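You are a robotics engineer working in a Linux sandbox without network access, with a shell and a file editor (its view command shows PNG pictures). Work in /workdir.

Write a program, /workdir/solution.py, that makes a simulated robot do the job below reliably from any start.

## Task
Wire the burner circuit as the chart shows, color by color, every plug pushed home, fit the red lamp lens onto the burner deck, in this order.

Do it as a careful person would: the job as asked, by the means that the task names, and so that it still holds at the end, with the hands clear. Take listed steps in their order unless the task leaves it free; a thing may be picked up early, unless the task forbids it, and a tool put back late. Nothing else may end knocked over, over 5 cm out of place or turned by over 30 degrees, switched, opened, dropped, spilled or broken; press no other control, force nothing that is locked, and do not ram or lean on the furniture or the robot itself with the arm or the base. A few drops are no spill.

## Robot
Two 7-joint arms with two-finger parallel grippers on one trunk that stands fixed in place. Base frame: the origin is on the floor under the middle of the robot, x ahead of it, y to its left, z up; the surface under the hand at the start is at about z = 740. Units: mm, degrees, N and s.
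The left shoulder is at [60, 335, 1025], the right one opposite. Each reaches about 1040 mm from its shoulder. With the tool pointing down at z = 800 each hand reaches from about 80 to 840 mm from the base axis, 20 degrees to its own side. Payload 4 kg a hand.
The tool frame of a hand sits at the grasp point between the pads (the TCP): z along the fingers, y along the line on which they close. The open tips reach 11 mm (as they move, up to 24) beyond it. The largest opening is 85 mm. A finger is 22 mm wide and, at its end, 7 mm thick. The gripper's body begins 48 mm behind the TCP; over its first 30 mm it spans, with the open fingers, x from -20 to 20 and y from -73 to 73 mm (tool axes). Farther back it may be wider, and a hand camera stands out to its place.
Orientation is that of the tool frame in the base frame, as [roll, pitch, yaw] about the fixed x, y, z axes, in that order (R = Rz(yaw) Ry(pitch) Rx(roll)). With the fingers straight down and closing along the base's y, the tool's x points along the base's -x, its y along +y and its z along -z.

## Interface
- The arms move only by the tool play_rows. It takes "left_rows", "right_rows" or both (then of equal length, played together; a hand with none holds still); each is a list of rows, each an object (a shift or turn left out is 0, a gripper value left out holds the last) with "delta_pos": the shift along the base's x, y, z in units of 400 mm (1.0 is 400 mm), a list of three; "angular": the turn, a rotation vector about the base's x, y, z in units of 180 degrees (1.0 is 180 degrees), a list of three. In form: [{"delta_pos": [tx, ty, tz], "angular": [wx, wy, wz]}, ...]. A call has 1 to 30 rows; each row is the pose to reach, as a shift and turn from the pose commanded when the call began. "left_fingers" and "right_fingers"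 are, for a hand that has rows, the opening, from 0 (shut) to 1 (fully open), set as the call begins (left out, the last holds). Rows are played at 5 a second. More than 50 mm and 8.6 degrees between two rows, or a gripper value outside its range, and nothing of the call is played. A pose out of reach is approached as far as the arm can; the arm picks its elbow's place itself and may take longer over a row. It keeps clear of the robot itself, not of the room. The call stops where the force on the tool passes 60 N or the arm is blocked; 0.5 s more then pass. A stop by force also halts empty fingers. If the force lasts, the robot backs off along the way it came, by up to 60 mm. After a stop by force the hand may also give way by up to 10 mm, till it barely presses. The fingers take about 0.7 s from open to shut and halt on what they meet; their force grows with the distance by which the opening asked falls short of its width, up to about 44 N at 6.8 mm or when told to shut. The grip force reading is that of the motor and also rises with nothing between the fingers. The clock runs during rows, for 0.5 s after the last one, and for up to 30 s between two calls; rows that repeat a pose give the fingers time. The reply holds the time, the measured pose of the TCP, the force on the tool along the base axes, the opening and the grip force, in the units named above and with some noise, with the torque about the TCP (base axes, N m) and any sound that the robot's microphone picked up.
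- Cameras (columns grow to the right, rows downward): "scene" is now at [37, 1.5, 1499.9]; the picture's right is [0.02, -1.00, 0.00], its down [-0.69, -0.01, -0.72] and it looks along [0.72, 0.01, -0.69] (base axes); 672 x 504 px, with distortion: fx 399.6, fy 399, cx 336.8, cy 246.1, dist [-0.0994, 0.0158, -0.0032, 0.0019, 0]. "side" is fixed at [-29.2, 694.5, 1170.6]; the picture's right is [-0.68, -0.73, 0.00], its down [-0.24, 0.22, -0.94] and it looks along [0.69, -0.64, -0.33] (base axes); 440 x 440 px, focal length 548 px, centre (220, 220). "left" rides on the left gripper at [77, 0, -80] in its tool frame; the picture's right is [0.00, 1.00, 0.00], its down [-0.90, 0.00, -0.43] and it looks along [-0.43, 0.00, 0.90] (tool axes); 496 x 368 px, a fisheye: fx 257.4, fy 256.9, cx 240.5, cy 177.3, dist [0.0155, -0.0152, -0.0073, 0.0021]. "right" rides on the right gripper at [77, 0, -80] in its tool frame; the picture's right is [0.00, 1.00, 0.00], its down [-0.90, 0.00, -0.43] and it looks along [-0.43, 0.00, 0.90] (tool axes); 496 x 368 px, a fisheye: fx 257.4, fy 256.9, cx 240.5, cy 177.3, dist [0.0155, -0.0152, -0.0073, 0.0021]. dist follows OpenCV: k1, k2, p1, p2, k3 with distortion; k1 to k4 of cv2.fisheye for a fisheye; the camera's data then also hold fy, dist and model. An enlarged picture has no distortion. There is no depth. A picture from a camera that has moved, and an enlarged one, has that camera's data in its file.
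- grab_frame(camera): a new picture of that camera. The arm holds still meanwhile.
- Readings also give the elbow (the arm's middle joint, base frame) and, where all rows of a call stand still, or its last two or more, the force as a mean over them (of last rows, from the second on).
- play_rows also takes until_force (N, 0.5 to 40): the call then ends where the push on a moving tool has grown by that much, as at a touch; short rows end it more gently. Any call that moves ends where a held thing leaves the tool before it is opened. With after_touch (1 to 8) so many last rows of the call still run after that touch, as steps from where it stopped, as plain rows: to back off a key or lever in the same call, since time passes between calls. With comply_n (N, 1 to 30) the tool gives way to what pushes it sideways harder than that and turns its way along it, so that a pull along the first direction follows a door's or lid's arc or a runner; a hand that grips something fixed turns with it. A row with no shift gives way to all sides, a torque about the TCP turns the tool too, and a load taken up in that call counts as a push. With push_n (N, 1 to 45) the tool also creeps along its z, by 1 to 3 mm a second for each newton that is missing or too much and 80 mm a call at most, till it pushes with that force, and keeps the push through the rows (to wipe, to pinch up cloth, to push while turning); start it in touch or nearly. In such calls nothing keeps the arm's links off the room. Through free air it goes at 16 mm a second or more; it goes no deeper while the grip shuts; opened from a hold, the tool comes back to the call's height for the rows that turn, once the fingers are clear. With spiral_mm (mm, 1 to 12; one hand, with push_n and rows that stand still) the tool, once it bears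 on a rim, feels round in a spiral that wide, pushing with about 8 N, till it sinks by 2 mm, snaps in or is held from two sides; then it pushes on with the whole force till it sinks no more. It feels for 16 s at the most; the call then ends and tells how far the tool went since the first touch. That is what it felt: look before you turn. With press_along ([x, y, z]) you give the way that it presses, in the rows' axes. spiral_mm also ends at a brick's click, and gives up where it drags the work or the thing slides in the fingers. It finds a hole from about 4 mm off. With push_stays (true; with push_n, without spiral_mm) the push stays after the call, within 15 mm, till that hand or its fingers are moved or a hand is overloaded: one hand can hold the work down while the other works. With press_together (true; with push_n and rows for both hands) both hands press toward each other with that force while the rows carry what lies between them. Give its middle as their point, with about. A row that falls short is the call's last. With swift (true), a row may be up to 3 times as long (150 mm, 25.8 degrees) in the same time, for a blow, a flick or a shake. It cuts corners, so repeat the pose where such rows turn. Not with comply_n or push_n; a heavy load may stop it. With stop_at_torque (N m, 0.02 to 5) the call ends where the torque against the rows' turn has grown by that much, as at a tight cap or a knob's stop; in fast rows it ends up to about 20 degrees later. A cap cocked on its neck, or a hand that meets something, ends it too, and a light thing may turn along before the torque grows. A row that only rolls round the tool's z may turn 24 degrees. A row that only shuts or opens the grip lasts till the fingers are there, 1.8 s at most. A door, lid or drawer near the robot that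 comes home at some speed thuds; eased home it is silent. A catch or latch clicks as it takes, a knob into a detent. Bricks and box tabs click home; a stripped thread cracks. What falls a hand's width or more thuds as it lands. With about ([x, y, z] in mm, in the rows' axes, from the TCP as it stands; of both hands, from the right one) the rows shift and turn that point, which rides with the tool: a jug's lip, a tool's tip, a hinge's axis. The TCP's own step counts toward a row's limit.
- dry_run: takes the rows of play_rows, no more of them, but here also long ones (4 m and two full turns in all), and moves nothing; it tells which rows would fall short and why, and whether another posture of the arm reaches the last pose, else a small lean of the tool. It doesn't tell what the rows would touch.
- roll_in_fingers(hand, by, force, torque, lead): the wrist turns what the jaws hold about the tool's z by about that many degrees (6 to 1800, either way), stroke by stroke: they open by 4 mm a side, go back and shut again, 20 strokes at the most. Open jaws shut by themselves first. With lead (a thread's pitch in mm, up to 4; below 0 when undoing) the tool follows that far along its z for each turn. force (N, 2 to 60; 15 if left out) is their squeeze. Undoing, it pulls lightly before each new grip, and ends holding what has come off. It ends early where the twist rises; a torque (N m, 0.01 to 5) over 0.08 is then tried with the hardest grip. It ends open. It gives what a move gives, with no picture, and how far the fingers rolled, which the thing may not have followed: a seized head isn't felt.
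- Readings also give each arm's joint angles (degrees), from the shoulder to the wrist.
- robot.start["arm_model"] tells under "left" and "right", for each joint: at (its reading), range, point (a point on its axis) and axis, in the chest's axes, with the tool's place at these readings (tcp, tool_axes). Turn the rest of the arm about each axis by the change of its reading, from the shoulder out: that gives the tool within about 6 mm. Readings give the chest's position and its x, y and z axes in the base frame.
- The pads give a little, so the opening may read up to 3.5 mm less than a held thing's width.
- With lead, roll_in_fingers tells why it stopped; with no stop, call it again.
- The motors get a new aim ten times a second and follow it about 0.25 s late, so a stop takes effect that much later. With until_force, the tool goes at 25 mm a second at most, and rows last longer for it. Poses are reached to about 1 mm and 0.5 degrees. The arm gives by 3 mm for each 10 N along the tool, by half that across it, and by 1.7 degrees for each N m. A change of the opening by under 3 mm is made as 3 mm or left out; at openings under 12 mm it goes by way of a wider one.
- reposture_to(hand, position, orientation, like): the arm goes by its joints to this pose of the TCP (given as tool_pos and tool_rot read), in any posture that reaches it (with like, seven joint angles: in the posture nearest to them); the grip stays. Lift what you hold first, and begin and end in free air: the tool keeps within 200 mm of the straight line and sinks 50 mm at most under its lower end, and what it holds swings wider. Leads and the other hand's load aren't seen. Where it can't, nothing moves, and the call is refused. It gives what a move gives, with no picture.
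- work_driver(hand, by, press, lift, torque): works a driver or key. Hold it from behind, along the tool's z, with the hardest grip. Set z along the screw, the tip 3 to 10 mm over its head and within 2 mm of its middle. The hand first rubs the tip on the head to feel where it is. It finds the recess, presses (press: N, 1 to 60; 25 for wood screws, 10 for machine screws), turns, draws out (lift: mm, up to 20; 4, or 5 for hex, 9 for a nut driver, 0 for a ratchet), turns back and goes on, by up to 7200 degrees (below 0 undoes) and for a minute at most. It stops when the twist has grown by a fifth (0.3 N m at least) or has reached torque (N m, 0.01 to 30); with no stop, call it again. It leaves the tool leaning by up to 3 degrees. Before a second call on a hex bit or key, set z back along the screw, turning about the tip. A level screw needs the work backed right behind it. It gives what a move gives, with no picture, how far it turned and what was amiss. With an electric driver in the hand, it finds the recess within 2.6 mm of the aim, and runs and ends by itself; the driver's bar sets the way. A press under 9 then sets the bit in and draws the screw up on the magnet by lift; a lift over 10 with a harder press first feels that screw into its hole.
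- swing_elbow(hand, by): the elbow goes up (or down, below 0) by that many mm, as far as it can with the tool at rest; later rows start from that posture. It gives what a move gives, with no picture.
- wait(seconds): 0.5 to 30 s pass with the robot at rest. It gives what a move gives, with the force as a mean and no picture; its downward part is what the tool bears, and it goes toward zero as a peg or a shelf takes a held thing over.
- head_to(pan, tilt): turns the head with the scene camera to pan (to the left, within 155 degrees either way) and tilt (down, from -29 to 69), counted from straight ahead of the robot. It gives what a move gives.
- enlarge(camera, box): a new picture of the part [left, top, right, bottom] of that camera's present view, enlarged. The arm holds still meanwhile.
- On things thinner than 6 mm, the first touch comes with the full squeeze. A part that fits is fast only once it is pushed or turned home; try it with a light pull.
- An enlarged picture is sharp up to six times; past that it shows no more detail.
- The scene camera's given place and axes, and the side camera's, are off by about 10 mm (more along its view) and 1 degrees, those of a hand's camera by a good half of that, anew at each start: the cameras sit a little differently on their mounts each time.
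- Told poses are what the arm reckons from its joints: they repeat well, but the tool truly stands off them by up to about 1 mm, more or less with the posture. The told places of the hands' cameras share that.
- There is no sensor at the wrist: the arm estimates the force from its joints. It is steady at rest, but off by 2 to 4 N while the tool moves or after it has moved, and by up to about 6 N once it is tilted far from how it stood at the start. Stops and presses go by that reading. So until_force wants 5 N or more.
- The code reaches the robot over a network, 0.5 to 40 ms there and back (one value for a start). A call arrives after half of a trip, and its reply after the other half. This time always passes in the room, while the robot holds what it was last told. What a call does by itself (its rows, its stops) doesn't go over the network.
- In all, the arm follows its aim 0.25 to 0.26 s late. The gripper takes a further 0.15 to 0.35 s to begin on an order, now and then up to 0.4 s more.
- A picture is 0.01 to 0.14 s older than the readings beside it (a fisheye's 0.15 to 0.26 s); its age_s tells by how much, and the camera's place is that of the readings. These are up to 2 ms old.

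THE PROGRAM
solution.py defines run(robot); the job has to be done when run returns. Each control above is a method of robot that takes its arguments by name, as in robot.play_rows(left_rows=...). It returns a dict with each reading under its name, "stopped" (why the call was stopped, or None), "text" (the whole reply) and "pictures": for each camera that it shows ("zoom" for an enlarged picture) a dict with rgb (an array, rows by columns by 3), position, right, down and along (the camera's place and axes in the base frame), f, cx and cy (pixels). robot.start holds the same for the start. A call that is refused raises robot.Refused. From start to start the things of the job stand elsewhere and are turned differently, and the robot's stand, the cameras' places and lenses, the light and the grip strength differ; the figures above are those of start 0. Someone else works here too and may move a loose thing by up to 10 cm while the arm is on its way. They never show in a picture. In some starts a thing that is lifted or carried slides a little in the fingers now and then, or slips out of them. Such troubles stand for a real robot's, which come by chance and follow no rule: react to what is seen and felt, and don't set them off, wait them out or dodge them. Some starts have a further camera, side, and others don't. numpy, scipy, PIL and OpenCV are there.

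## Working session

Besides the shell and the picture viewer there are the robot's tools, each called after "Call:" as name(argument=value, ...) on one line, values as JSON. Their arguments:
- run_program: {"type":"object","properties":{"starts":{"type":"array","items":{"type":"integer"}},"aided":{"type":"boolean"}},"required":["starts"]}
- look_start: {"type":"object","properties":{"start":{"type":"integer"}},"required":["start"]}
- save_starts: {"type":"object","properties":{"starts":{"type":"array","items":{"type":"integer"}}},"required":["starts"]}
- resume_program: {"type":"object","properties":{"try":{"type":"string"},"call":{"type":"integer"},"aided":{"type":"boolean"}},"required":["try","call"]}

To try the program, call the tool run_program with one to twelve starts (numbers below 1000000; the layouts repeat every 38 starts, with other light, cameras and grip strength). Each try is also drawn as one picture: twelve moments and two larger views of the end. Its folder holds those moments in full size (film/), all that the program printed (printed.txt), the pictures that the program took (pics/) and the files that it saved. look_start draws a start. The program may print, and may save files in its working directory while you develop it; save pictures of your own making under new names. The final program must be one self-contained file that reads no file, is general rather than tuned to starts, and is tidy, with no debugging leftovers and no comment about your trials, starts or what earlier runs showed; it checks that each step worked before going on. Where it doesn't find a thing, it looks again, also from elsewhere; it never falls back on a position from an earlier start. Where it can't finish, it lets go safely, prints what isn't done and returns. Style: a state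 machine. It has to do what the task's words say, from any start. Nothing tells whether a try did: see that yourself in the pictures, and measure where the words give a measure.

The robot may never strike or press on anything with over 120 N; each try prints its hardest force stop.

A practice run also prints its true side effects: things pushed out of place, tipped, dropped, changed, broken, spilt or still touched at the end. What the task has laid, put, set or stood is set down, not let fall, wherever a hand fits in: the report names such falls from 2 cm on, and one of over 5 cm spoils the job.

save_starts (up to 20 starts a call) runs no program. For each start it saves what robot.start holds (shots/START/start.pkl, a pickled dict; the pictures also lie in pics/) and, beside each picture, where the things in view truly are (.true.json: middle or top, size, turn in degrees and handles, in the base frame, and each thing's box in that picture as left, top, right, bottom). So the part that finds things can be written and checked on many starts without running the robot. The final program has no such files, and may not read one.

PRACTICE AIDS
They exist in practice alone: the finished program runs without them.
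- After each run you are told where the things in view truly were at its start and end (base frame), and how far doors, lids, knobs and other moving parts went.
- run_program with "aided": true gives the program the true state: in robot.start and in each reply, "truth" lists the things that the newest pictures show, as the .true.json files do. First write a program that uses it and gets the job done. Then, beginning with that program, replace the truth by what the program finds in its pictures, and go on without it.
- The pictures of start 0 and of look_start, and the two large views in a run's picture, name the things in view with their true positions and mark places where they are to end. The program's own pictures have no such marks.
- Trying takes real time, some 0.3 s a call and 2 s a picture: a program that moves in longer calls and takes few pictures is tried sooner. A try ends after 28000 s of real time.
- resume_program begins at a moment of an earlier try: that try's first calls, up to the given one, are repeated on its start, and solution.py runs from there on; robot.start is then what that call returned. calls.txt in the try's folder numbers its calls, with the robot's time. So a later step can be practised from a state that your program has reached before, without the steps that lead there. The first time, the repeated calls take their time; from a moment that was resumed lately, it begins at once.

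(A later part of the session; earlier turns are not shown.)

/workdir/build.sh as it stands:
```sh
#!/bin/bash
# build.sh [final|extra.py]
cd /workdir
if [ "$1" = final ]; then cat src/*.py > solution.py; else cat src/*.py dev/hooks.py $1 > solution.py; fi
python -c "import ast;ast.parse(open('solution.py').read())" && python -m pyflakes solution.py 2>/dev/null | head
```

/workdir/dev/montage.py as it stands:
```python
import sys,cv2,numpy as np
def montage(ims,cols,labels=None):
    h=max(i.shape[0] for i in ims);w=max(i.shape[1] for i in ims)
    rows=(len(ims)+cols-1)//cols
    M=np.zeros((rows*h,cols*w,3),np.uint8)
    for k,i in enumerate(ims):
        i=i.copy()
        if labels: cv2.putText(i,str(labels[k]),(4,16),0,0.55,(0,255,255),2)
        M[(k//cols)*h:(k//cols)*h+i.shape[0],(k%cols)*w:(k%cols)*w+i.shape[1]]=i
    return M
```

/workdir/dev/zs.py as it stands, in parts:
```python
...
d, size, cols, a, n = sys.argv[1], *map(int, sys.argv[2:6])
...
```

Call:
run_program(starts=[106425,110226,114027,117828,121629,125430,129231,133032,136833,140634,144435,148236])

```text
start 106425: the program ran to its end; ended at 881 s after 614 calls; force stops 0; side effects: none; picture: runs/043_start106425/film.png
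truly, at the start (base frame, mm): black wire middle [697.0, 371.0, 743.0]; black bullet plug middle [701.0, 279.0, 745.0], turned -168.0 degrees; black bullet plug middle [743.0, 292.0, 745.0], turned 21.0 degrees; red wire middle [611.0, 304.0, 743.0]; red bullet plug middle [584.0, 217.0, 745.0], turned 173.0 degrees; red bullet plug middle [628.0, 214.0, 745.0], turned 6.0 degrees; orange wire middle [495.0, 326.0, 743.0]; orange bullet plug middle [486.0, 235.0, 745.0], turned 15.0 degrees; orange bullet plug middle [529.0, 241.0, 745.0], turned 11.0 degrees; yellow wire middle [703.0, -357.0, 743.0]; yellow bullet plug middle [691.0, -266.0, 745.0], turned -3.0 degrees; yellow bullet plug middle [735.0, -271.0, 745.0], turned -3.0 degrees; blue wire middle [538.0, -339.0, 743.0]; blue bullet plug middle [539.0, -248.0, 745.0], turned 150.0 degrees; blue bullet plug middle [581.0, -258.0, 745.0], turned -3.0 degrees; burner deck middle [648.0, -5.0, 764.0], turned -90.0 degrees
truly, at the end (base frame, mm): black wire middle [691.0, 124.0, 799.0]; black bullet plug middle [648.0, 81.0, 791.0], turned -180.0 degrees; black bullet plug middle [674.0, 145.0, 787.0], turned -179.0 degrees; red wire middle [666.0, 89.0, 806.0]; red bullet plug middle [628.0, 145.0, 787.0], turned -163.0 degrees; red bullet plug middle [614.0, 81.0, 791.0], turned 107.0 degrees; orange wire middle [696.0, 60.0, 796.0]; orange bullet plug middle [648.0, 53.0, 791.0], turned -122.0 degrees; orange bullet plug middle [707.0, 27.0, 787.0], turned 112.0 degrees; yellow wire middle [699.0, 4.0, 852.0]; yellow bullet plug middle [648.0, 25.0, 791.0], turned 39.0 degrees; yellow bullet plug middle [669.0, -33.0, 787.0], turned 7.0 degrees; blue wire middle [667.0, 2.0, 820.0]; blue bullet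 plug middle [635.0, -33.0, 787.0], turned -5.0 degrees; blue bullet plug middle [614.0, 25.0, 791.0], turned 103.0 degrees; burner deck middle [648.0, -5.0, 764.0], turned -90.0 degrees

start 110226: the program ran to its end; ended at 877 s after 611 calls; force stops 0; side effects: none; picture: runs/043_start110226/film.png
truly, at the start (base frame, mm): black wire middle [788.0, 242.0, 743.0]; black bullet plug middle [799.0, 151.0, 745.0], turned -165.0 degrees; black bullet plug middle [840.0, 167.0, 745.0], turned 26.0 degrees; red wire middle [585.0, 342.0, 743.0]; red bullet plug middle [604.0, 253.0, 745.0], turned -158.0 degrees; red bullet plug middle [643.0, 273.0, 745.0], turned 36.0 degrees; orange wire middle [513.0, 219.0, 743.0]; orange bullet plug middle [444.0, 159.0, 745.0], turned -28.0 degrees; orange bullet plug middle [481.0, 134.0, 745.0], turned -32.0 degrees; yellow wire middle [706.0, -329.0, 743.0]; yellow bullet plug middle [714.0, -238.0, 745.0], turned -16.0 degrees; yellow bullet plug middle [756.0, -252.0, 745.0], turned -15.0 degrees; blue wire middle [632.0, -348.0, 743.0]; blue bullet plug middle [609.0, -259.0, 745.0], turned 165.0 degrees; blue bullet plug middle [653.0, -259.0, 745.0], turned 12.0 degrees; burner deck middle [648.0, -5.0, 764.0], turned -90.0 degrees
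truly, at the end (base frame, mm): black wire middle [694.0, 104.0, 804.0]; black bullet plug middle [674.0, 145.0, 787.0], turned -170.0 degrees; black bullet plug middle [648.0, 81.0, 791.0], turned 108.0 degrees; red wire middle [630.0, 131.0, 872.0]; red bullet plug middle [614.0, 81.0, 791.0], turned 180.0 degrees; red bullet plug middle [628.0, 145.0, 787.0], turned 173.0 degrees; orange wire middle [717.0, 71.0, 803.0]; orange bullet plug middle [648.0, 53.0, 791.0], turned -117.0 degrees; orange bullet plug middle [707.0, 27.0, 787.0], turned 109.0 degrees; yellow wire middle [698.0, 1.0, 853.0]; yellow bullet plug middle [648.0, 25.0, 791.0], turned 27.0 degrees; yellow bullet plug middle [669.0, -33.0, 787.0], turned 9.0 degrees; blue wire middle [659.0, -1.0, 860.0]; blue bullet plug middle [614.0, 25.0, 791.0], turned 48.0 degrees; blue bullet plug middle [635.0, -33.0, 787.0], turned -15.0 degrees; burner deck middle [648.0, -5.0, 764.0], turned -90.0 degrees

start 114027: the program ran to its end; ended at 974 s after 663 calls; force stops 0; side effects: none; picture: runs/043_start114027/film.png
truly, at the start (base frame, mm): black wire middle [693.0, 322.0, 743.0]; black bullet plug middle [676.0, 232.0, 745.0], turned 178.0 degrees; black bullet plug middle [720.0, 235.0, 745.0], turned 9.0 degrees; red wire middle [619.0, 380.0, 743.0]; red bullet plug middle [599.0, 291.0, 745.0], turned 177.0 degrees; red bullet plug middle [643.0, 292.0, 745.0], turned 12.0 degrees; orange wire middle [429.0, 248.0, 743.0]; orange bullet plug middle [428.0, 157.0, 745.0], turned 20.0 degrees; orange bullet plug middle [471.0, 167.0, 745.0], turned 16.0 degrees; yellow wire middle [680.0, -342.0, 743.0]; yellow bullet plug middle [699.0, -252.0, 745.0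], turned -22.0 degrees; yellow bullet plug middle [739.0, -271.0, 745.0], turned -22.0 degrees; blue wire middle [455.0, -271.0, 743.0]; blue bullet plug middle [472.0, -181.0, 745.0], turned 140.0 degrees; blue bullet plug middle [512.0, -199.0, 745.0], turned -13.0 degrees; burner deck middle [648.0, -5.0, 764.0], turned -90.0 degrees
truly, at the end (base frame, mm): black wire middle [701.0, 126.0, 831.0]; black bullet plug middle [648.0, 81.0, 791.0], turned -173.0 degrees; black bullet plug middle [674.0, 145.0, 787.0], turned 172.0 degrees; red wire middle [665.0, 90.0, 808.0]; red bullet plug middle [628.0, 145.0, 787.0], turned -165.0 degrees; red bullet plug middle [614.0, 81.0, 791.0], turned 108.0 degrees; orange wire middle [698.0, 82.0, 827.0]; orange bullet plug middle [707.0, 27.0, 787.0], turned -164.0 degrees; orange bullet plug middle [648.0, 53.0, 791.0], turned -144.0 degrees; yellow wire middle [701.0, 8.0, 825.0]; yellow bullet plug middle [669.0, -33.0, 787.0], turned 0.0 degrees; yellow bullet plug middle [648.0, 25.0, 791.0], turned 106.0 degrees; blue wire middle [660.0, 3.0, 859.0]; blue bullet plug middle [614.0, 25.0, 791.0], turned 38.0 degrees; blue bullet plug middle [635.0, -33.0, 787.0], turned 12.0 degrees; burner deck middle [648.0, -5.0, 764.0], turned -90.0 degrees
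the lens lies badly in the fingers

start 117828: the program ran to its end; ended at 913 s after 643 calls; force stops 0; side effects: none; picture: runs/043_start117828/film.png
truly, at the start (base frame, mm): black wire middle [785.0, 321.0, 743.0]; black bullet plug middle [721.0, 255.0, 745.0], turned 144.0 degrees; black bullet plug middle [759.0, 233.0, 745.0], turned -25.0 degrees; red wire middle [614.0, 441.0, 743.0]; red bullet plug middle [586.0, 354.0, 745.0], turned 172.0 degrees; red bullet plug middle [630.0, 351.0, 745.0], turned 6.0 degrees; orange wire middle [549.0, 374.0, 743.0]; orange bullet plug middle [495.0, 301.0, 745.0], turned -16.0 degrees; orange bullet plug middle [535.0, 284.0, 745.0], turned -20.0 degrees; yellow wire middle [822.0, -246.0, 743.0]; yellow bullet plug middle [759.0, -180.0, 745.0], turned 33.0 degrees; yellow bullet plug middle [797.0, -158.0, 745.0], turned 33.0 degrees; blue wire middle [518.0, -262.0, 743.0]; blue bullet plug middle [463.0, -189.0, 745.0], turned -173.0 degrees; blue bullet plug middle [504.0, -172.0, 745.0], turned 34.0 degrees; burner deck middle [598.0, 45.0, 764.0], turned -90.0 degrees
truly, at the end (base frame, mm): black wire middle [645.0, 153.0, 804.0]; black bullet plug middle [624.0, 195.0, 787.0], turned -175.0 degrees; black bullet plug middle [598.0, 131.0, 791.0], turned 112.0 degrees; red wire middle [578.0, 182.0, 872.0]; red bullet plug middle [564.0, 131.0, 791.0], turned 179.0 degrees; red bullet plug middle [578.0, 195.0, 787.0], turned 179.0 degrees; orange wire middle [647.0, 113.0, 801.0]; orange bullet plug middle [598.0, 103.0, 791.0], turned -154.0 degrees; orange bullet plug middle [657.0, 77.0, 787.0], turned 110.0 degrees; yellow wire middle [648.0, 53.0, 810.0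]; yellow bullet plug middle [619.0, 17.0, 787.0], turned 4.0 degrees; yellow bullet plug middle [598.0, 75.0, 791.0], turned 101.0 degrees; blue wire middle [617.0, 62.0, 827.0]; blue bullet plug middle [585.0, 17.0, 787.0], turned -6.0 degrees; blue bullet plug middle [564.0, 75.0, 791.0], turned 105.0 degrees; burner deck middle [598.0, 45.0, 764.0], turned -90.0 degrees
the orange plug lies badly in the fingers

start 121629: the program ran to its end; ended at 875 s after 620 calls; force stops 0; side effects: none; picture: runs/043_start121629/film.png
truly, at the start (base frame, mm): black wire middle [650.0, 278.0, 743.0]; black bullet plug middle [639.0, 187.0, 745.0], turned -178.0 degrees; black bullet plug middle [683.0, 193.0, 745.0], turned 12.0 degrees; red wire middle [506.0, 318.0, 743.0]; red bullet plug middle [542.0, 234.0, 745.0], turned -147.0 degrees; red bullet plug middle [577.0, 261.0, 745.0], turned 47.0 degrees; orange wire middle [376.0, 266.0, 743.0]; orange bullet plug middle [403.0, 179.0, 745.0], turned 35.0 degrees; orange bullet plug middle [441.0, 202.0, 745.0], turned 33.0 degrees; yellow wire middle [739.0, -362.0, 743.0]; yellow bullet plug middle [701.0, -278.0, 745.0], turned 14.0 degrees; yellow bullet plug middle [744.0, -270.0, 745.0], turned 14.0 degrees; blue wire middle [565.0, -369.0, 743.0]; blue bullet plug middle [536.0, -282.0, 745.0], turned 168.0 degrees; blue bullet plug middle [580.0, -279.0, 745.0], turned 15.0 degrees; burner deck middle [598.0, -55.0, 764.0], turned -90.0 degrees
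truly, at the end (base frame, mm): black wire middle [641.0, 74.0, 799.0]; black bullet plug middle [598.0, 31.0, 791.0], turned 175.0 degrees; black bullet plug middle [624.0, 95.0, 787.0], turned 180.0 degrees; red wire middle [616.0, 40.0, 806.0]; red bullet plug middle [578.0, 95.0, 787.0], turned -155.0 degrees; red bullet plug middle [564.0, 31.0, 791.0], turned 108.0 degrees; orange wire middle [647.0, 10.0, 796.0]; orange bullet plug middle [598.0, 3.0, 791.0], turned -122.0 degrees; orange bullet plug middle [657.0, -23.0, 787.0], turned 110.0 degrees; yellow wire middle [650.0, -45.0, 818.0]; yellow bullet plug middle [619.0, -83.0, 787.0], turned 9.0 degrees; yellow bullet plug middle [598.0, -25.0, 791.0], turned 104.0 degrees; blue wire middle [611.0, -50.0, 857.0]; blue bullet plug middle [564.0, -25.0, 791.0], turned 38.0 degrees; blue bullet plug middle [585.0, -83.0, 787.0], turned 0.0 degrees; burner deck middle [598.0, -55.0, 764.0], turned -90.0 degrees

start 125430: the program ran to its end; ended at 869 s after 615 calls; force stops 0; side effects: none; picture: runs/043_start125430/film.png
truly, at the start (base frame, mm): black wire middle [809.0, 356.0, 743.0]; black bullet plug middle [740.0, 295.0, 745.0], turned 140.0 degrees; black bullet plug middle [777.0, 270.0, 745.0], turned -29.0 degrees; red wire middle [617.0, 402.0, 743.0]; red bullet plug middle [575.0, 322.0, 745.0], turned 162.0 degrees; red bullet plug middle [617.0, 311.0, 745.0], turned -4.0 degrees; orange wire middle [438.0, 280.0, 743.0]; orange bullet plug middle [450.0, 190.0, 745.0], turned 28.0 degrees; orange bullet plug middle [491.0, 206.0, 745.0], turned 25.0 degrees; yellow wire middle [765.0, -262.0, 743.0]; yellow bullet plug middle [733.0, -176.0, 745.0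], turned 10.0 degrees; yellow bullet plug middle [777.0, -171.0, 745.0], turned 10.0 degrees; blue wire middle [466.0, -287.0, 743.0]; blue bullet plug middle [487.0, -198.0, 745.0], turned 136.0 degrees; blue bullet plug middle [526.0, -218.0, 745.0], turned -17.0 degrees; burner deck middle [648.0, 45.0, 764.0], turned -90.0 degrees
truly, at the end (base frame, mm): black wire middle [694.0, 152.0, 802.0]; black bullet plug middle [674.0, 195.0, 787.0], turned -174.0 degrees; black bullet plug middle [648.0, 131.0, 791.0], turned 112.0 degrees; red wire middle [660.0, 159.0, 816.0]; red bullet plug middle [628.0, 195.0, 787.0], turned -166.0 degrees; red bullet plug middle [614.0, 131.0, 791.0], turned 110.0 degrees; orange wire middle [709.0, 120.0, 805.0]; orange bullet plug middle [648.0, 103.0, 791.0], turned -119.0 degrees; orange bullet plug middle [707.0, 77.0, 787.0], turned 111.0 degrees; yellow wire middle [698.0, 54.0, 812.0]; yellow bullet plug middle [669.0, 17.0, 787.0], turned 4.0 degrees; yellow bullet plug middle [648.0, 75.0, 791.0], turned 103.0 degrees; blue wire middle [667.0, 57.0, 847.0]; blue bullet plug middle [614.0, 75.0, 791.0], turned 41.0 degrees; blue bullet plug middle [635.0, 17.0, 787.0], turned 12.0 degrees; burner deck middle [648.0, 45.0, 764.0], turned -90.0 degrees

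start 129231: the program ran to its end; ended at 903 s after 612 calls; force stops 0; side effects: none; picture: runs/043_start129231/film.png
truly, at the start (base frame, mm): black wire middle [594.0, 422.0, 743.0]; black bullet plug middle [545.0, 345.0, 745.0], turned 153.0 degrees; black bullet plug middle [586.0, 331.0, 745.0], turned -15.0 degrees; red wire middle [424.0, 400.0, 743.0]; red bullet plug middle [438.0, 310.0, 745.0], turned -161.0 degrees; red bullet plug middle [479.0, 327.0, 745.0], turned 32.0 degrees; orange wire middle [315.0, 303.0, 743.0]; orange bullet plug middle [345.0, 217.0, 745.0], turned 40.0 degrees; orange bullet plug middle [382.0, 241.0, 745.0], turned 36.0 degrees; yellow wire middle [618.0, -267.0, 743.0]; yellow bullet plug middle [598.0, -177.0, 745.0], turned 2.0 degrees; yellow bullet plug middle [642.0, -178.0, 745.0], turned 3.0 degrees; blue wire middle [367.0, -298.0, 743.0]; blue bullet plug middle [368.0, -207.0, 745.0], turned 149.0 degrees; blue bullet plug middle [410.0, -218.0, 745.0], turned -4.0 degrees; burner deck middle [498.0, 45.0, 764.0], turned -90.0 degrees
truly, at the end (base frame, mm): black wire middle [502.0, 181.0, 870.0]; black bullet plug middle [498.0, 131.0, 791.0], turned 172.0 degrees; black bullet plug middle [524.0, 195.0, 787.0], turned -132.0 degrees; red wire middle [462.0, 182.0, 871.0]; red bullet plug middle [464.0, 131.0, 791.0], turned -166.0 degrees; red bullet plug middle [478.0, 195.0, 787.0], turned -134.0 degrees; orange wire middle [542.0, 133.0, 838.0]; orange bullet plug middle [557.0, 77.0, 787.0], turned -165.0 degrees; orange bullet plug middle [498.0, 103.0, 791.0], turned -136.0 degrees; yellow wire middle [550.0, 53.0, 849.0]; yellow bullet plug middle [498.0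, 75.0, 791.0], turned 48.0 degrees; yellow bullet plug middle [519.0, 17.0, 787.0], turned -1.0 degrees; blue wire middle [518.0, 51.0, 819.0]; blue bullet plug middle [485.0, 17.0, 787.0], turned -19.0 degrees; blue bullet plug middle [464.0, 75.0, 791.0], turned 104.0 degrees; burner deck middle [498.0, 45.0, 764.0], turned -90.0 degrees

start 133032: the program ran to its end; ended at 861 s after 613 calls; force stops 0; side effects: none; picture: runs/043_start133032/film.png
truly, at the start (base frame, mm): black wire middle [707.0, 369.0, 743.0]; black bullet plug middle [725.0, 278.0, 745.0], turned -155.0 degrees; black bullet plug middle [764.0, 298.0, 745.0], turned -158.0 degrees; red wire middle [638.0, 356.0, 743.0]; red bullet plug middle [611.0, 269.0, 745.0], turned 0.0 degrees; red bullet plug middle [655.0, 265.0, 745.0], turned -4.0 degrees; orange wire middle [538.0, 320.0, 743.0]; orange bullet plug middle [521.0, 231.0, 745.0], turned 10.0 degrees; orange bullet plug middle [565.0, 233.0, 745.0], turned 6.0 degrees; yellow wire middle [814.0, -337.0, 743.0]; yellow bullet plug middle [758.0, -265.0, 745.0], turned 27.0 degrees; yellow bullet plug middle [798.0, -247.0, 745.0], turned 28.0 degrees; blue wire middle [653.0, -315.0, 743.0]; blue bullet plug middle [590.0, -248.0, 745.0], turned -167.0 degrees; blue bullet plug middle [628.0, -227.0, 745.0], turned 40.0 degrees; burner deck middle [648.0, -5.0, 764.0], turned -90.0 degrees
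truly, at the end (base frame, mm): black wire middle [695.0, 102.0, 801.0]; black bullet plug middle [674.0, 145.0, 787.0], turned -172.0 degrees; black bullet plug middle [648.0, 81.0, 791.0], turned 107.0 degrees; red wire middle [661.0, 108.0, 817.0]; red bullet plug middle [628.0, 145.0, 787.0], turned -162.0 degrees; red bullet plug middle [614.0, 81.0, 791.0], turned 107.0 degrees; orange wire middle [693.0, 82.0, 840.0]; orange bullet plug middle [707.0, 27.0, 787.0], turned -172.0 degrees; orange bullet plug middle [648.0, 53.0, 791.0], turned -138.0 degrees; yellow wire middle [696.0, 2.0, 808.0]; yellow bullet plug middle [669.0, -33.0, 787.0], turned 13.0 degrees; yellow bullet plug middle [648.0, 25.0, 791.0], turned 103.0 degrees; blue wire middle [666.0, 4.0, 848.0]; blue bullet plug middle [614.0, 25.0, 791.0], turned 36.0 degrees; blue bullet plug middle [635.0, -33.0, 787.0], turned 12.0 degrees; burner deck middle [648.0, -5.0, 764.0], turned -90.0 degrees

start 136833: the program ran to its end; ended at 917 s after 636 calls; force stops 0; side effects: none; picture: runs/043_start136833/film.png
truly, at the start (base frame, mm): black wire middle [700.0, 348.0, 743.0]; black bullet plug middle [659.0, 267.0, 745.0], turned 161.0 degrees; black bullet plug middle [701.0, 257.0, 745.0], turned -8.0 degrees; red wire middle [601.0, 426.0, 743.0]; red bullet plug middle [544.0, 355.0, 745.0], turned 149.0 degrees; red bullet plug middle [585.0, 336.0, 745.0], turned -20.0 degrees; orange wire middle [398.0, 383.0, 743.0]; orange bullet plug middle [428.0, 296.0, 745.0], turned 40.0 degrees; orange bullet plug middle [465.0, 320.0, 745.0], turned 36.0 degrees; yellow wire middle [723.0, -315.0, 743.0]; yellow bullet plug middle [659.0, -249.0, 745.0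], turned 34.0 degrees; yellow bullet plug middle [697.0, -227.0, 745.0], turned 34.0 degrees; blue wire middle [539.0, -295.0, 743.0]; blue bullet plug middle [489.0, -219.0, 745.0], turned -177.0 degrees; blue bullet plug middle [530.0, -204.0, 745.0], turned 30.0 degrees; burner deck middle [598.0, 45.0, 764.0], turned -90.0 degrees
truly, at the end (base frame, mm): black wire middle [649.0, 177.0, 814.0]; black bullet plug middle [598.0, 131.0, 791.0], turned 178.0 degrees; black bullet plug middle [624.0, 195.0, 787.0], turned 172.0 degrees; red wire middle [616.0, 140.0, 806.0]; red bullet plug middle [578.0, 195.0, 787.0], turned -164.0 degrees; red bullet plug middle [564.0, 131.0, 791.0], turned 105.0 degrees; orange wire middle [652.0, 128.0, 819.0]; orange bullet plug middle [657.0, 77.0, 787.0], turned -179.0 degrees; orange bullet plug middle [598.0, 103.0, 791.0], turned -145.0 degrees; yellow wire middle [650.0, 57.0, 824.0]; yellow bullet plug middle [619.0, 17.0, 787.0], turned 12.0 degrees; yellow bullet plug middle [598.0, 75.0, 791.0], turned 109.0 degrees; blue wire middle [617.0, 59.0, 829.0]; blue bullet plug middle [585.0, 17.0, 787.0], turned -6.0 degrees; blue bullet plug middle [564.0, 75.0, 791.0], turned 105.0 degrees; burner deck middle [598.0, 45.0, 764.0], turned -90.0 degrees
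the lens has moved in the fingers

start 140634: the program ran to its end; ended at 856 s after 614 calls; force stops 0; side effects: none; picture: runs/043_start140634/film.png
truly, at the start (base frame, mm): black wire middle [785.0, 335.0, 743.0]; black bullet plug middle [794.0, 244.0, 745.0], turned -166.0 degrees; black bullet plug middle [836.0, 259.0, 745.0], turned 25.0 degrees; red wire middle [545.0, 241.0, 743.0]; red bullet plug middle [501.0, 169.0, 745.0], turned -25.0 degrees; red bullet plug middle [522.0, 152.0, 745.0], turned -29.0 degrees; orange wire middle [447.0, 341.0, 743.0]; orange bullet plug middle [428.0, 252.0, 745.0], turned 9.0 degrees; orange bullet plug middle [472.0, 253.0, 745.0], turned 5.0 degrees; yellow wire middle [718.0, -394.0, 743.0]; yellow bullet plug middle [711.0, -303.0, 745.0], turned -6.0 degrees; yellow bullet plug middle [754.0, -310.0, 745.0], turned -6.0 degrees; blue wire middle [603.0, -352.0, 743.0]; blue bullet plug middle [590.0, -262.0, 745.0], turned 158.0 degrees; blue bullet plug middle [633.0, -266.0, 745.0], turned 5.0 degrees; burner deck middle [648.0, -5.0, 764.0], turned -90.0 degrees
truly, at the end (base frame, mm): black wire middle [694.0, 101.0, 804.0]; black bullet plug middle [674.0, 145.0, 787.0], turned -172.0 degrees; black bullet plug middle [648.0, 81.0, 791.0], turned 112.0 degrees; red wire middle [657.0, 107.0, 821.0]; red bullet plug middle [628.0, 145.0, 787.0], turned -162.0 degrees; red bullet plug middle [614.0, 81.0, 791.0], turned 114.0 degrees; orange wire middle [704.0, 69.0, 809.0]; orange bullet plug middle [648.0, 53.0, 791.0], turned -123.0 degrees; orange bullet plug middle [707.0, 27.0, 787.0], turned 112.0 degrees; yellow wire middle [700.0, 5.0, 817.0]; yellow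 bullet plug middle [669.0, -33.0, 787.0], turned 0.0 degrees; yellow bullet plug middle [648.0, 25.0, 791.0], turned 104.0 degrees; blue wire middle [667.0, 10.0, 828.0]; blue bullet plug middle [635.0, -33.0, 787.0], turned -7.0 degrees; blue bullet plug middle [614.0, 25.0, 791.0], turned 105.0 degrees; burner deck middle [648.0, -5.0, 764.0], turned -90.0 degrees

start 144435: the program ran to its end; ended at 886 s after 619 calls; force stops 0; side effects: none; picture: runs/043_start144435/film.png
truly, at the start (base frame, mm): black wire middle [679.0, 374.0, 743.0]; black bullet plug middle [640.0, 291.0, 745.0], turned 163.0 degrees; black bullet plug middle [683.0, 283.0, 745.0], turned -6.0 degrees; red wire middle [570.0, 439.0, 743.0]; red bullet plug middle [566.0, 348.0, 746.0], turned 97.0 degrees; red bullet plug middle [609.0, 357.0, 745.0], turned 11.0 degrees; orange wire middle [549.0, 416.0, 744.0]; orange bullet plug middle [481.0, 355.0, 745.0], turned 145.0 degrees; orange bullet plug middle [517.0, 331.0, 745.0], turned 145.0 degrees; yellow wire middle [756.0, -327.0, 743.0]; yellow bullet plug middle [716.0, -244.0, 745.0], turned 15.0 degrees; yellow bullet plug middle [759.0, -235.0, 745.0], turned 15.0 degrees; blue wire middle [585.0, -283.0, 743.0]; blue bullet plug middle [592.0, -191.0, 745.0], turned 146.0 degrees; blue bullet plug middle [634.0, -205.0, 745.0], turned -7.0 degrees; burner deck middle [598.0, 45.0, 764.0], turned -90.0 degrees
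truly, at the end (base frame, mm): black wire middle [652.0, 177.0, 831.0]; black bullet plug middle [598.0, 131.0, 791.0], turned 172.0 degrees; black bullet plug middle [624.0, 195.0, 787.0], turned -179.0 degrees; red wire middle [617.0, 143.0, 820.0]; red bullet plug middle [578.0, 195.0, 787.0], turned -155.0 degrees; red bullet plug middle [564.0, 131.0, 791.0], turned 106.0 degrees; orange wire middle [651.0, 113.0, 799.0]; orange bullet plug middle [598.0, 103.0, 791.0], turned -117.0 degrees; orange bullet plug middle [657.0, 77.0, 787.0], turned 111.0 degrees; yellow wire middle [648.0, 53.0, 810.0]; yellow bullet plug middle [619.0, 17.0, 787.0], turned 1.0 degrees; yellow bullet plug middle [598.0, 75.0, 791.0], turned 107.0 degrees; blue wire middle [616.0, 62.0, 827.0]; blue bullet plug middle [585.0, 17.0, 787.0], turned -5.0 degrees; blue bullet plug middle [564.0, 75.0, 791.0], turned 106.0 degrees; burner deck middle [598.0, 45.0, 764.0], turned -90.0 degrees

start 148236: the program ran to its end; ended at 871 s after 612 calls; force stops 0; side effects: none; picture: runs/043_start148236/film.png
truly, at the start (base frame, mm): black wire middle [755.0, 227.0, 743.0]; black bullet plug middle [699.0, 155.0, 745.0], turned 150.0 degrees; black bullet plug middle [739.0, 137.0, 745.0], turned -19.0 degrees; red wire middle [632.0, 254.0, 743.0]; red bullet plug middle [595.0, 171.0, 745.0], turned 166.0 degrees; red bullet plug middle [638.0, 163.0, 745.0], turned -1.0 degrees; orange wire middle [490.0, 113.0, 743.0]; orange bullet plug middle [441.0, 36.0, 745.0], turned -12.0 degrees; orange bullet plug middle [482.0, 22.0, 745.0], turned -16.0 degrees; yellow wire middle [766.0, -446.0, 743.0]; yellow bullet plug middle [802.0, -361.0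, 745.0], turned -33.0 degrees; yellow bullet plug middle [837.0, -388.0, 745.0], turned -33.0 degrees; blue wire middle [629.0, -461.0, 743.0]; blue bullet plug middle [627.0, -369.0, 745.0], turned 151.0 degrees; blue bullet plug middle [670.0, -379.0, 745.0], turned -2.0 degrees; burner deck middle [648.0, -105.0, 764.0], turned -90.0 degrees
truly, at the end (base frame, mm): black wire middle [695.0, 3.0, 802.0]; black bullet plug middle [674.0, 45.0, 787.0], turned -176.0 degrees; black bullet plug middle [648.0, -19.0, 791.0], turned 112.0 degrees; red wire middle [661.0, 10.0, 816.0]; red bullet plug middle [628.0, 45.0, 787.0], turned -165.0 degrees; red bullet plug middle [614.0, -19.0, 791.0], turned 109.0 degrees; orange wire middle [706.0, -28.0, 804.0]; orange bullet plug middle [648.0, -47.0, 791.0], turned -120.0 degrees; orange bullet plug middle [707.0, -73.0, 787.0], turned 111.0 degrees; yellow wire middle [700.0, -95.0, 817.0]; yellow bullet plug middle [669.0, -133.0, 787.0], turned 0.0 degrees; yellow bullet plug middle [648.0, -75.0, 791.0], turned 108.0 degrees; blue wire middle [667.0, -89.0, 827.0]; blue bullet plug middle [635.0, -133.0, 787.0], turned -8.0 degrees; blue bullet plug middle [614.0, -75.0, 791.0], turned 106.0 degrees; burner deck middle [648.0, -105.0, 764.0], turned -90.0 degrees
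```

```bash
cd /workdir && cmp solution.py dev/solution_043.py && cat dev/ends.py && python dev/ends.py 043; python dev/seat.py 043 2>&1 | tail -14; grep -l "not done" runs/043_*/printed.txt
```

```text
# ends.py RUN : the last three enlarged pictures of each start of a run
import sys, glob, cv2, numpy as np, os
rows = []
for d in sorted(glob.glob(f'/workdir/runs/{sys.argv[1]}_start*')):
    fs = sorted(glob.glob(d + '/pics/*zoom*.png'))[-3:]
    ims = [cv2.resize(cv2.imread(f), (320, 320), interpolation=cv2.INTER_AREA) for f in fs[::2]]
    cv2.putText(ims[0], os.path.basename(d), (4, 18), 0, 0.55, (0, 255, 0), 2)
    rows.append(np.hstack(ims))
while len(rows) % 2: rows.append(rows[0] * 0)
cv2.imwrite('/workdir/view/a.png', np.vstack([np.hstack(rows[i:i + 2]) for i in range(0, len(rows), 2)]))
043_start106425 switch L2 [-0.14, 0.02] supply L2 [0.07, -0.08] H2 [0.12, 0.15]
043_start110226 switch L2 [-0.12, 0.17] supply L2 [0.01, -0.02] H2 [0.08, 0.17]
043_start114027 switch L2 [0.23, -0.02] supply L2 [0.11, -0.18] H2 [-0.02, 0.14]
043_start117828 switch L2 [-0.05, 0.31] supply L2 [0.01, -0.04] H2 [0.12, 0.19]
043_start121629 switch L2 [0.16, 0.04] supply L2 [0.08, -0.14] H2 [-0.03, 0.17]
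043_start125430 switch L2 [0.09, 0.12] supply L2 [0.03, -0.01] H2 [-0.02, 0.13]
043_start129231 switch L2 [-0.35, 0.37] supply L2 [0.06, -0.1] H2 [0.02, 0.11]
043_start133032 switch L2 [0.02, 0.16] supply L2 [0.01, -0.08] H2 [0.04, 0.13]
043_start136833 switch L2 [0.31, 0.1] supply L2 [0.13, -0.12] H2 [-0.04, 0.08]
043_start140634 switch L2 [0.22, 0.13] supply L2 [-0.0, -0.04] H2 [0.02, 0.14]
043_start144435 switch L2 [0.05, 0.08] supply L2 [0.1, -0.04] H2 [-0.06, 0.23]
043_start148236 switch L2 [-0.0, 0.19] supply L2 [-0.02, -0.04] H2 [0.06, 0.18]
```

View /workdir/view/a.png

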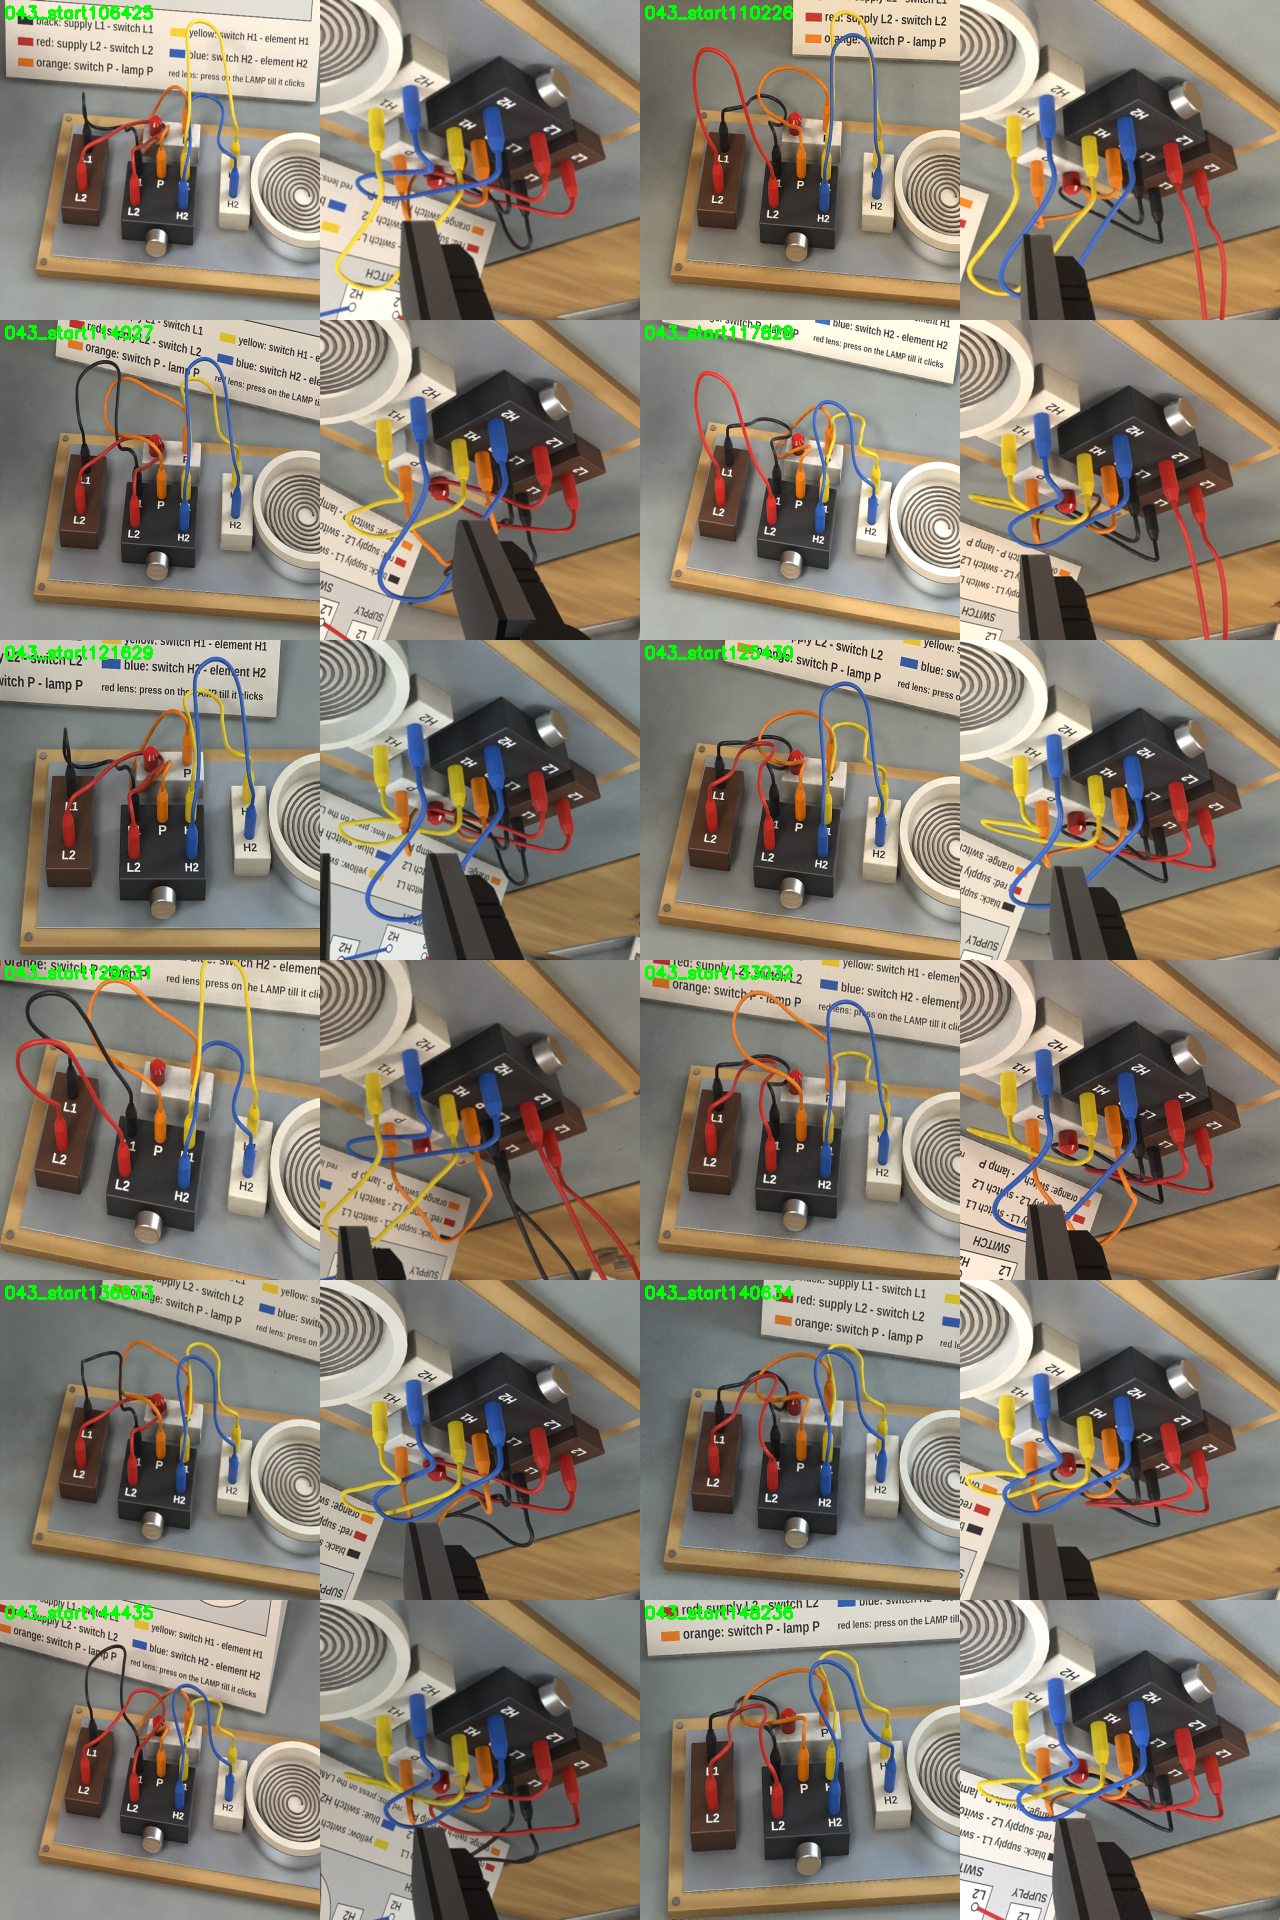

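```bash
cd /workdir && cat dev/zs.py; for s in 114027 117828 136833 106425; do echo $s $(ls runs/043_start$s/pics/*zoom*.png | wc -l); done; ls runs/043_start114027/pics/*zoom*.png | tail -30 | xargs -n1 basename | tr '\n' ' '; echo; ls runs/043_start136833/pics/*zoom*.png | tail -12 | xargs -n1 basename | tr '\n' ' '; python - <<'E'
import glob,cv2,numpy as np,sys
sys.path.insert(0,'dev')
from montage import montage
ims=[]
for s,sl in (('114027',slice(-24,-3)),('136833',slice(-10,-3))):
    for f in sorted(glob.glob(f'runs/043_start{s}/pics/*zoom*.png'))[sl]:
        I=cv2.resize(cv2.imread(f),(240,240),interpolation=cv2.INTER_AREA); cv2.putText(I,s+' '+f.split('/')[-1][:4],(3,14),0,0.5,(0,255,0),1); ims.append(I)
cv2.imwrite('view/a.png',montage(ims,7))
E
```

```text
# zs.py RUN_startN size cols first count : montage of enlarged pictures
import sys, glob, cv2, numpy as np, os
d, size, cols, a, n = sys.argv[1], *map(int, sys.argv[2:6])
fs = sorted(glob.glob(f'/workdir/runs/{d}/pics/*zoom.png'))[a:a + n]
ims = []
for f in fs:
    im = cv2.imread(f); s = size / max(im.shape[:2]); im = cv2.resize(im, None, fx=s, fy=s, interpolation=cv2.INTER_AREA)
    c = np.zeros((size, size, 3), np.uint8); c[:im.shape[0], :im.shape[1]] = im[:size, :size]
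    cv2.putText(c, os.path.basename(f)[:3], (4, 18), 0, 0.55, (0, 255, 0), 2); ims.append(c)
while len(ims) % cols: ims.append(ims[0] * 0)
cv2.imwrite('/workdir/view/a.png', np.vstack([np.hstack(ims[i:i + cols]) for i in range(0, len(ims), cols)]))
114027 194
117828 189
136833 180
106425 177
576_zoom.png 591_zoom.png 608_zoom.png 609_zoom.png 610_zoom.png 615_zoom.png 618_zoom.png 621_zoom.png 624_zoom.png 625_zoom.png 628_zoom.png 629_zoom.png 634_zoom.png 639_zoom.png 640_zoom.png 645_zoom.png 655_zoom.png 658_zoom.png 661_zoom.png 664_zoom.png 665_zoom.png 668_zoom.png 669_zoom.png 673_zoom.png 678_zoom.png 679_zoom.png 690_zoom.png 704_zoom.png 705_zoom.png 706_zoom.png 
624_zoom.png 625_zoom.png 629_zoom.png 634_zoom.png 635_zoom.png 647_zoom.png 651_zoom.png 652_zoom.png 662_zoom.png 677_zoom.png 678_zoom.png 679_zoom.png 
```

View /workdir/view/a.png

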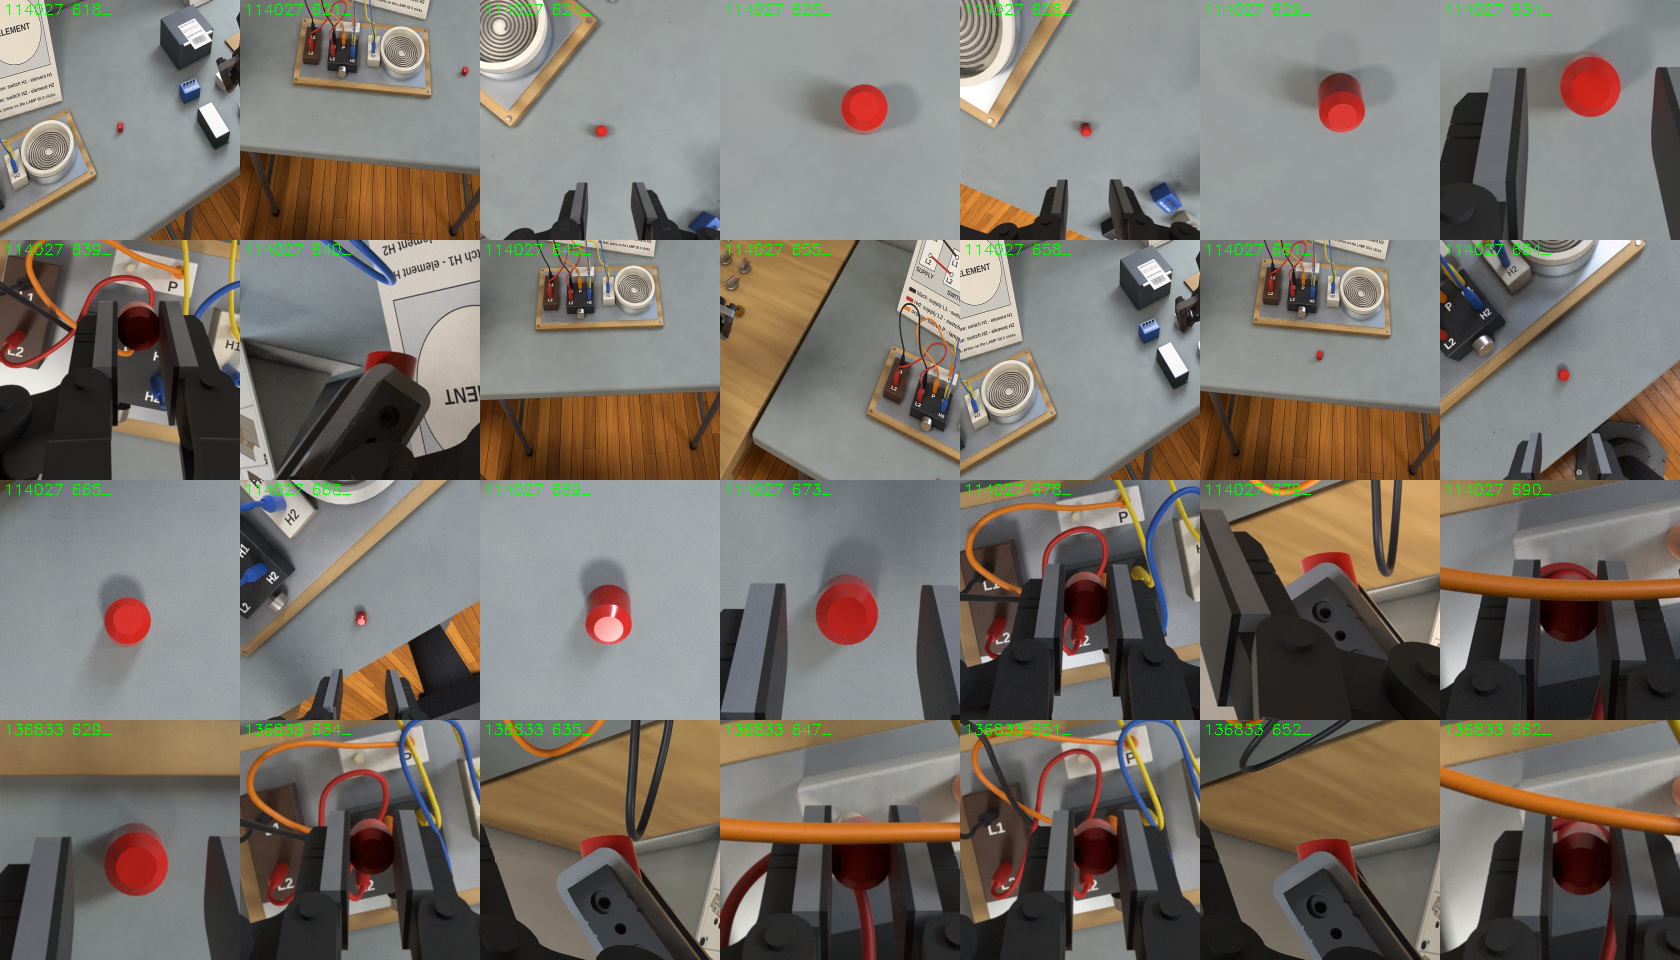

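```bash
cd /workdir && ./build.sh
```

```text
(no output)
```

Call:
run_program(starts=[114027], aided=true)

```text
start 114027: the program ran to its end; ended at 901 s after 634 calls; force stops 0; side effects: none; picture: runs/044_start114027/film.png
truly, at the start (base frame, mm): black wire middle [693.0, 322.0, 743.0]; black bullet plug middle [676.0, 232.0, 745.0], turned 178.0 degrees; black bullet plug middle [720.0, 235.0, 745.0], turned 9.0 degrees; red wire middle [619.0, 380.0, 743.0]; red bullet plug middle [599.0, 291.0, 745.0], turned 177.0 degrees; red bullet plug middle [643.0, 292.0, 745.0], turned 12.0 degrees; orange wire middle [429.0, 248.0, 743.0]; orange bullet plug middle [428.0, 157.0, 745.0], turned 20.0 degrees; orange bullet plug middle [471.0, 167.0, 745.0], turned 16.0 degrees; yellow wire middle [680.0, -342.0, 743.0]; yellow bullet plug middle [699.0, -252.0, 745.0], turned -22.0 degrees; yellow bullet plug middle [739.0, -271.0, 745.0], turned -22.0 degrees; blue wire middle [455.0, -271.0, 743.0]; blue bullet plug middle [472.0, -181.0, 745.0], turned 140.0 degrees; blue bullet plug middle [512.0, -199.0, 745.0], turned -13.0 degrees; burner deck middle [648.0, -5.0, 764.0], turned -90.0 degrees
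truly, at the end (base frame, mm): black wire middle [664.0, 130.0, 873.0]; black bullet plug middle [648.0, 81.0, 791.0], turned -177.0 degrees; black bullet plug middle [674.0, 145.0, 787.0], turned 176.0 degrees; red wire middle [626.0, 132.0, 872.0]; red bullet plug middle [614.0, 82.0, 791.0], turned 176.0 degrees; red bullet plug middle [628.0, 145.0, 787.0], turned -178.0 degrees; orange wire middle [694.0, 84.0, 836.0]; orange bullet plug middle [707.0, 28.0, 787.0], turned -166.0 degrees; orange bullet plug middle [648.0, 53.0, 791.0], turned -142.0 degrees; yellow wire middle [695.0, 1.0, 806.0]; yellow bullet plug middle [669.0, -33.0, 787.0], turned 2.0 degrees; yellow bullet plug middle [648.0, 25.0, 791.0], turned 105.0 degrees; blue wire middle [667.0, 4.0, 824.0]; blue bullet plug middle [635.0, -33.0, 787.0], turned -4.0 degrees; blue bullet plug middle [614.0, 25.0, 791.0], turned 105.0 degrees; burner deck middle [648.0, -5.0, 764.0], turned -90.0 degrees
```

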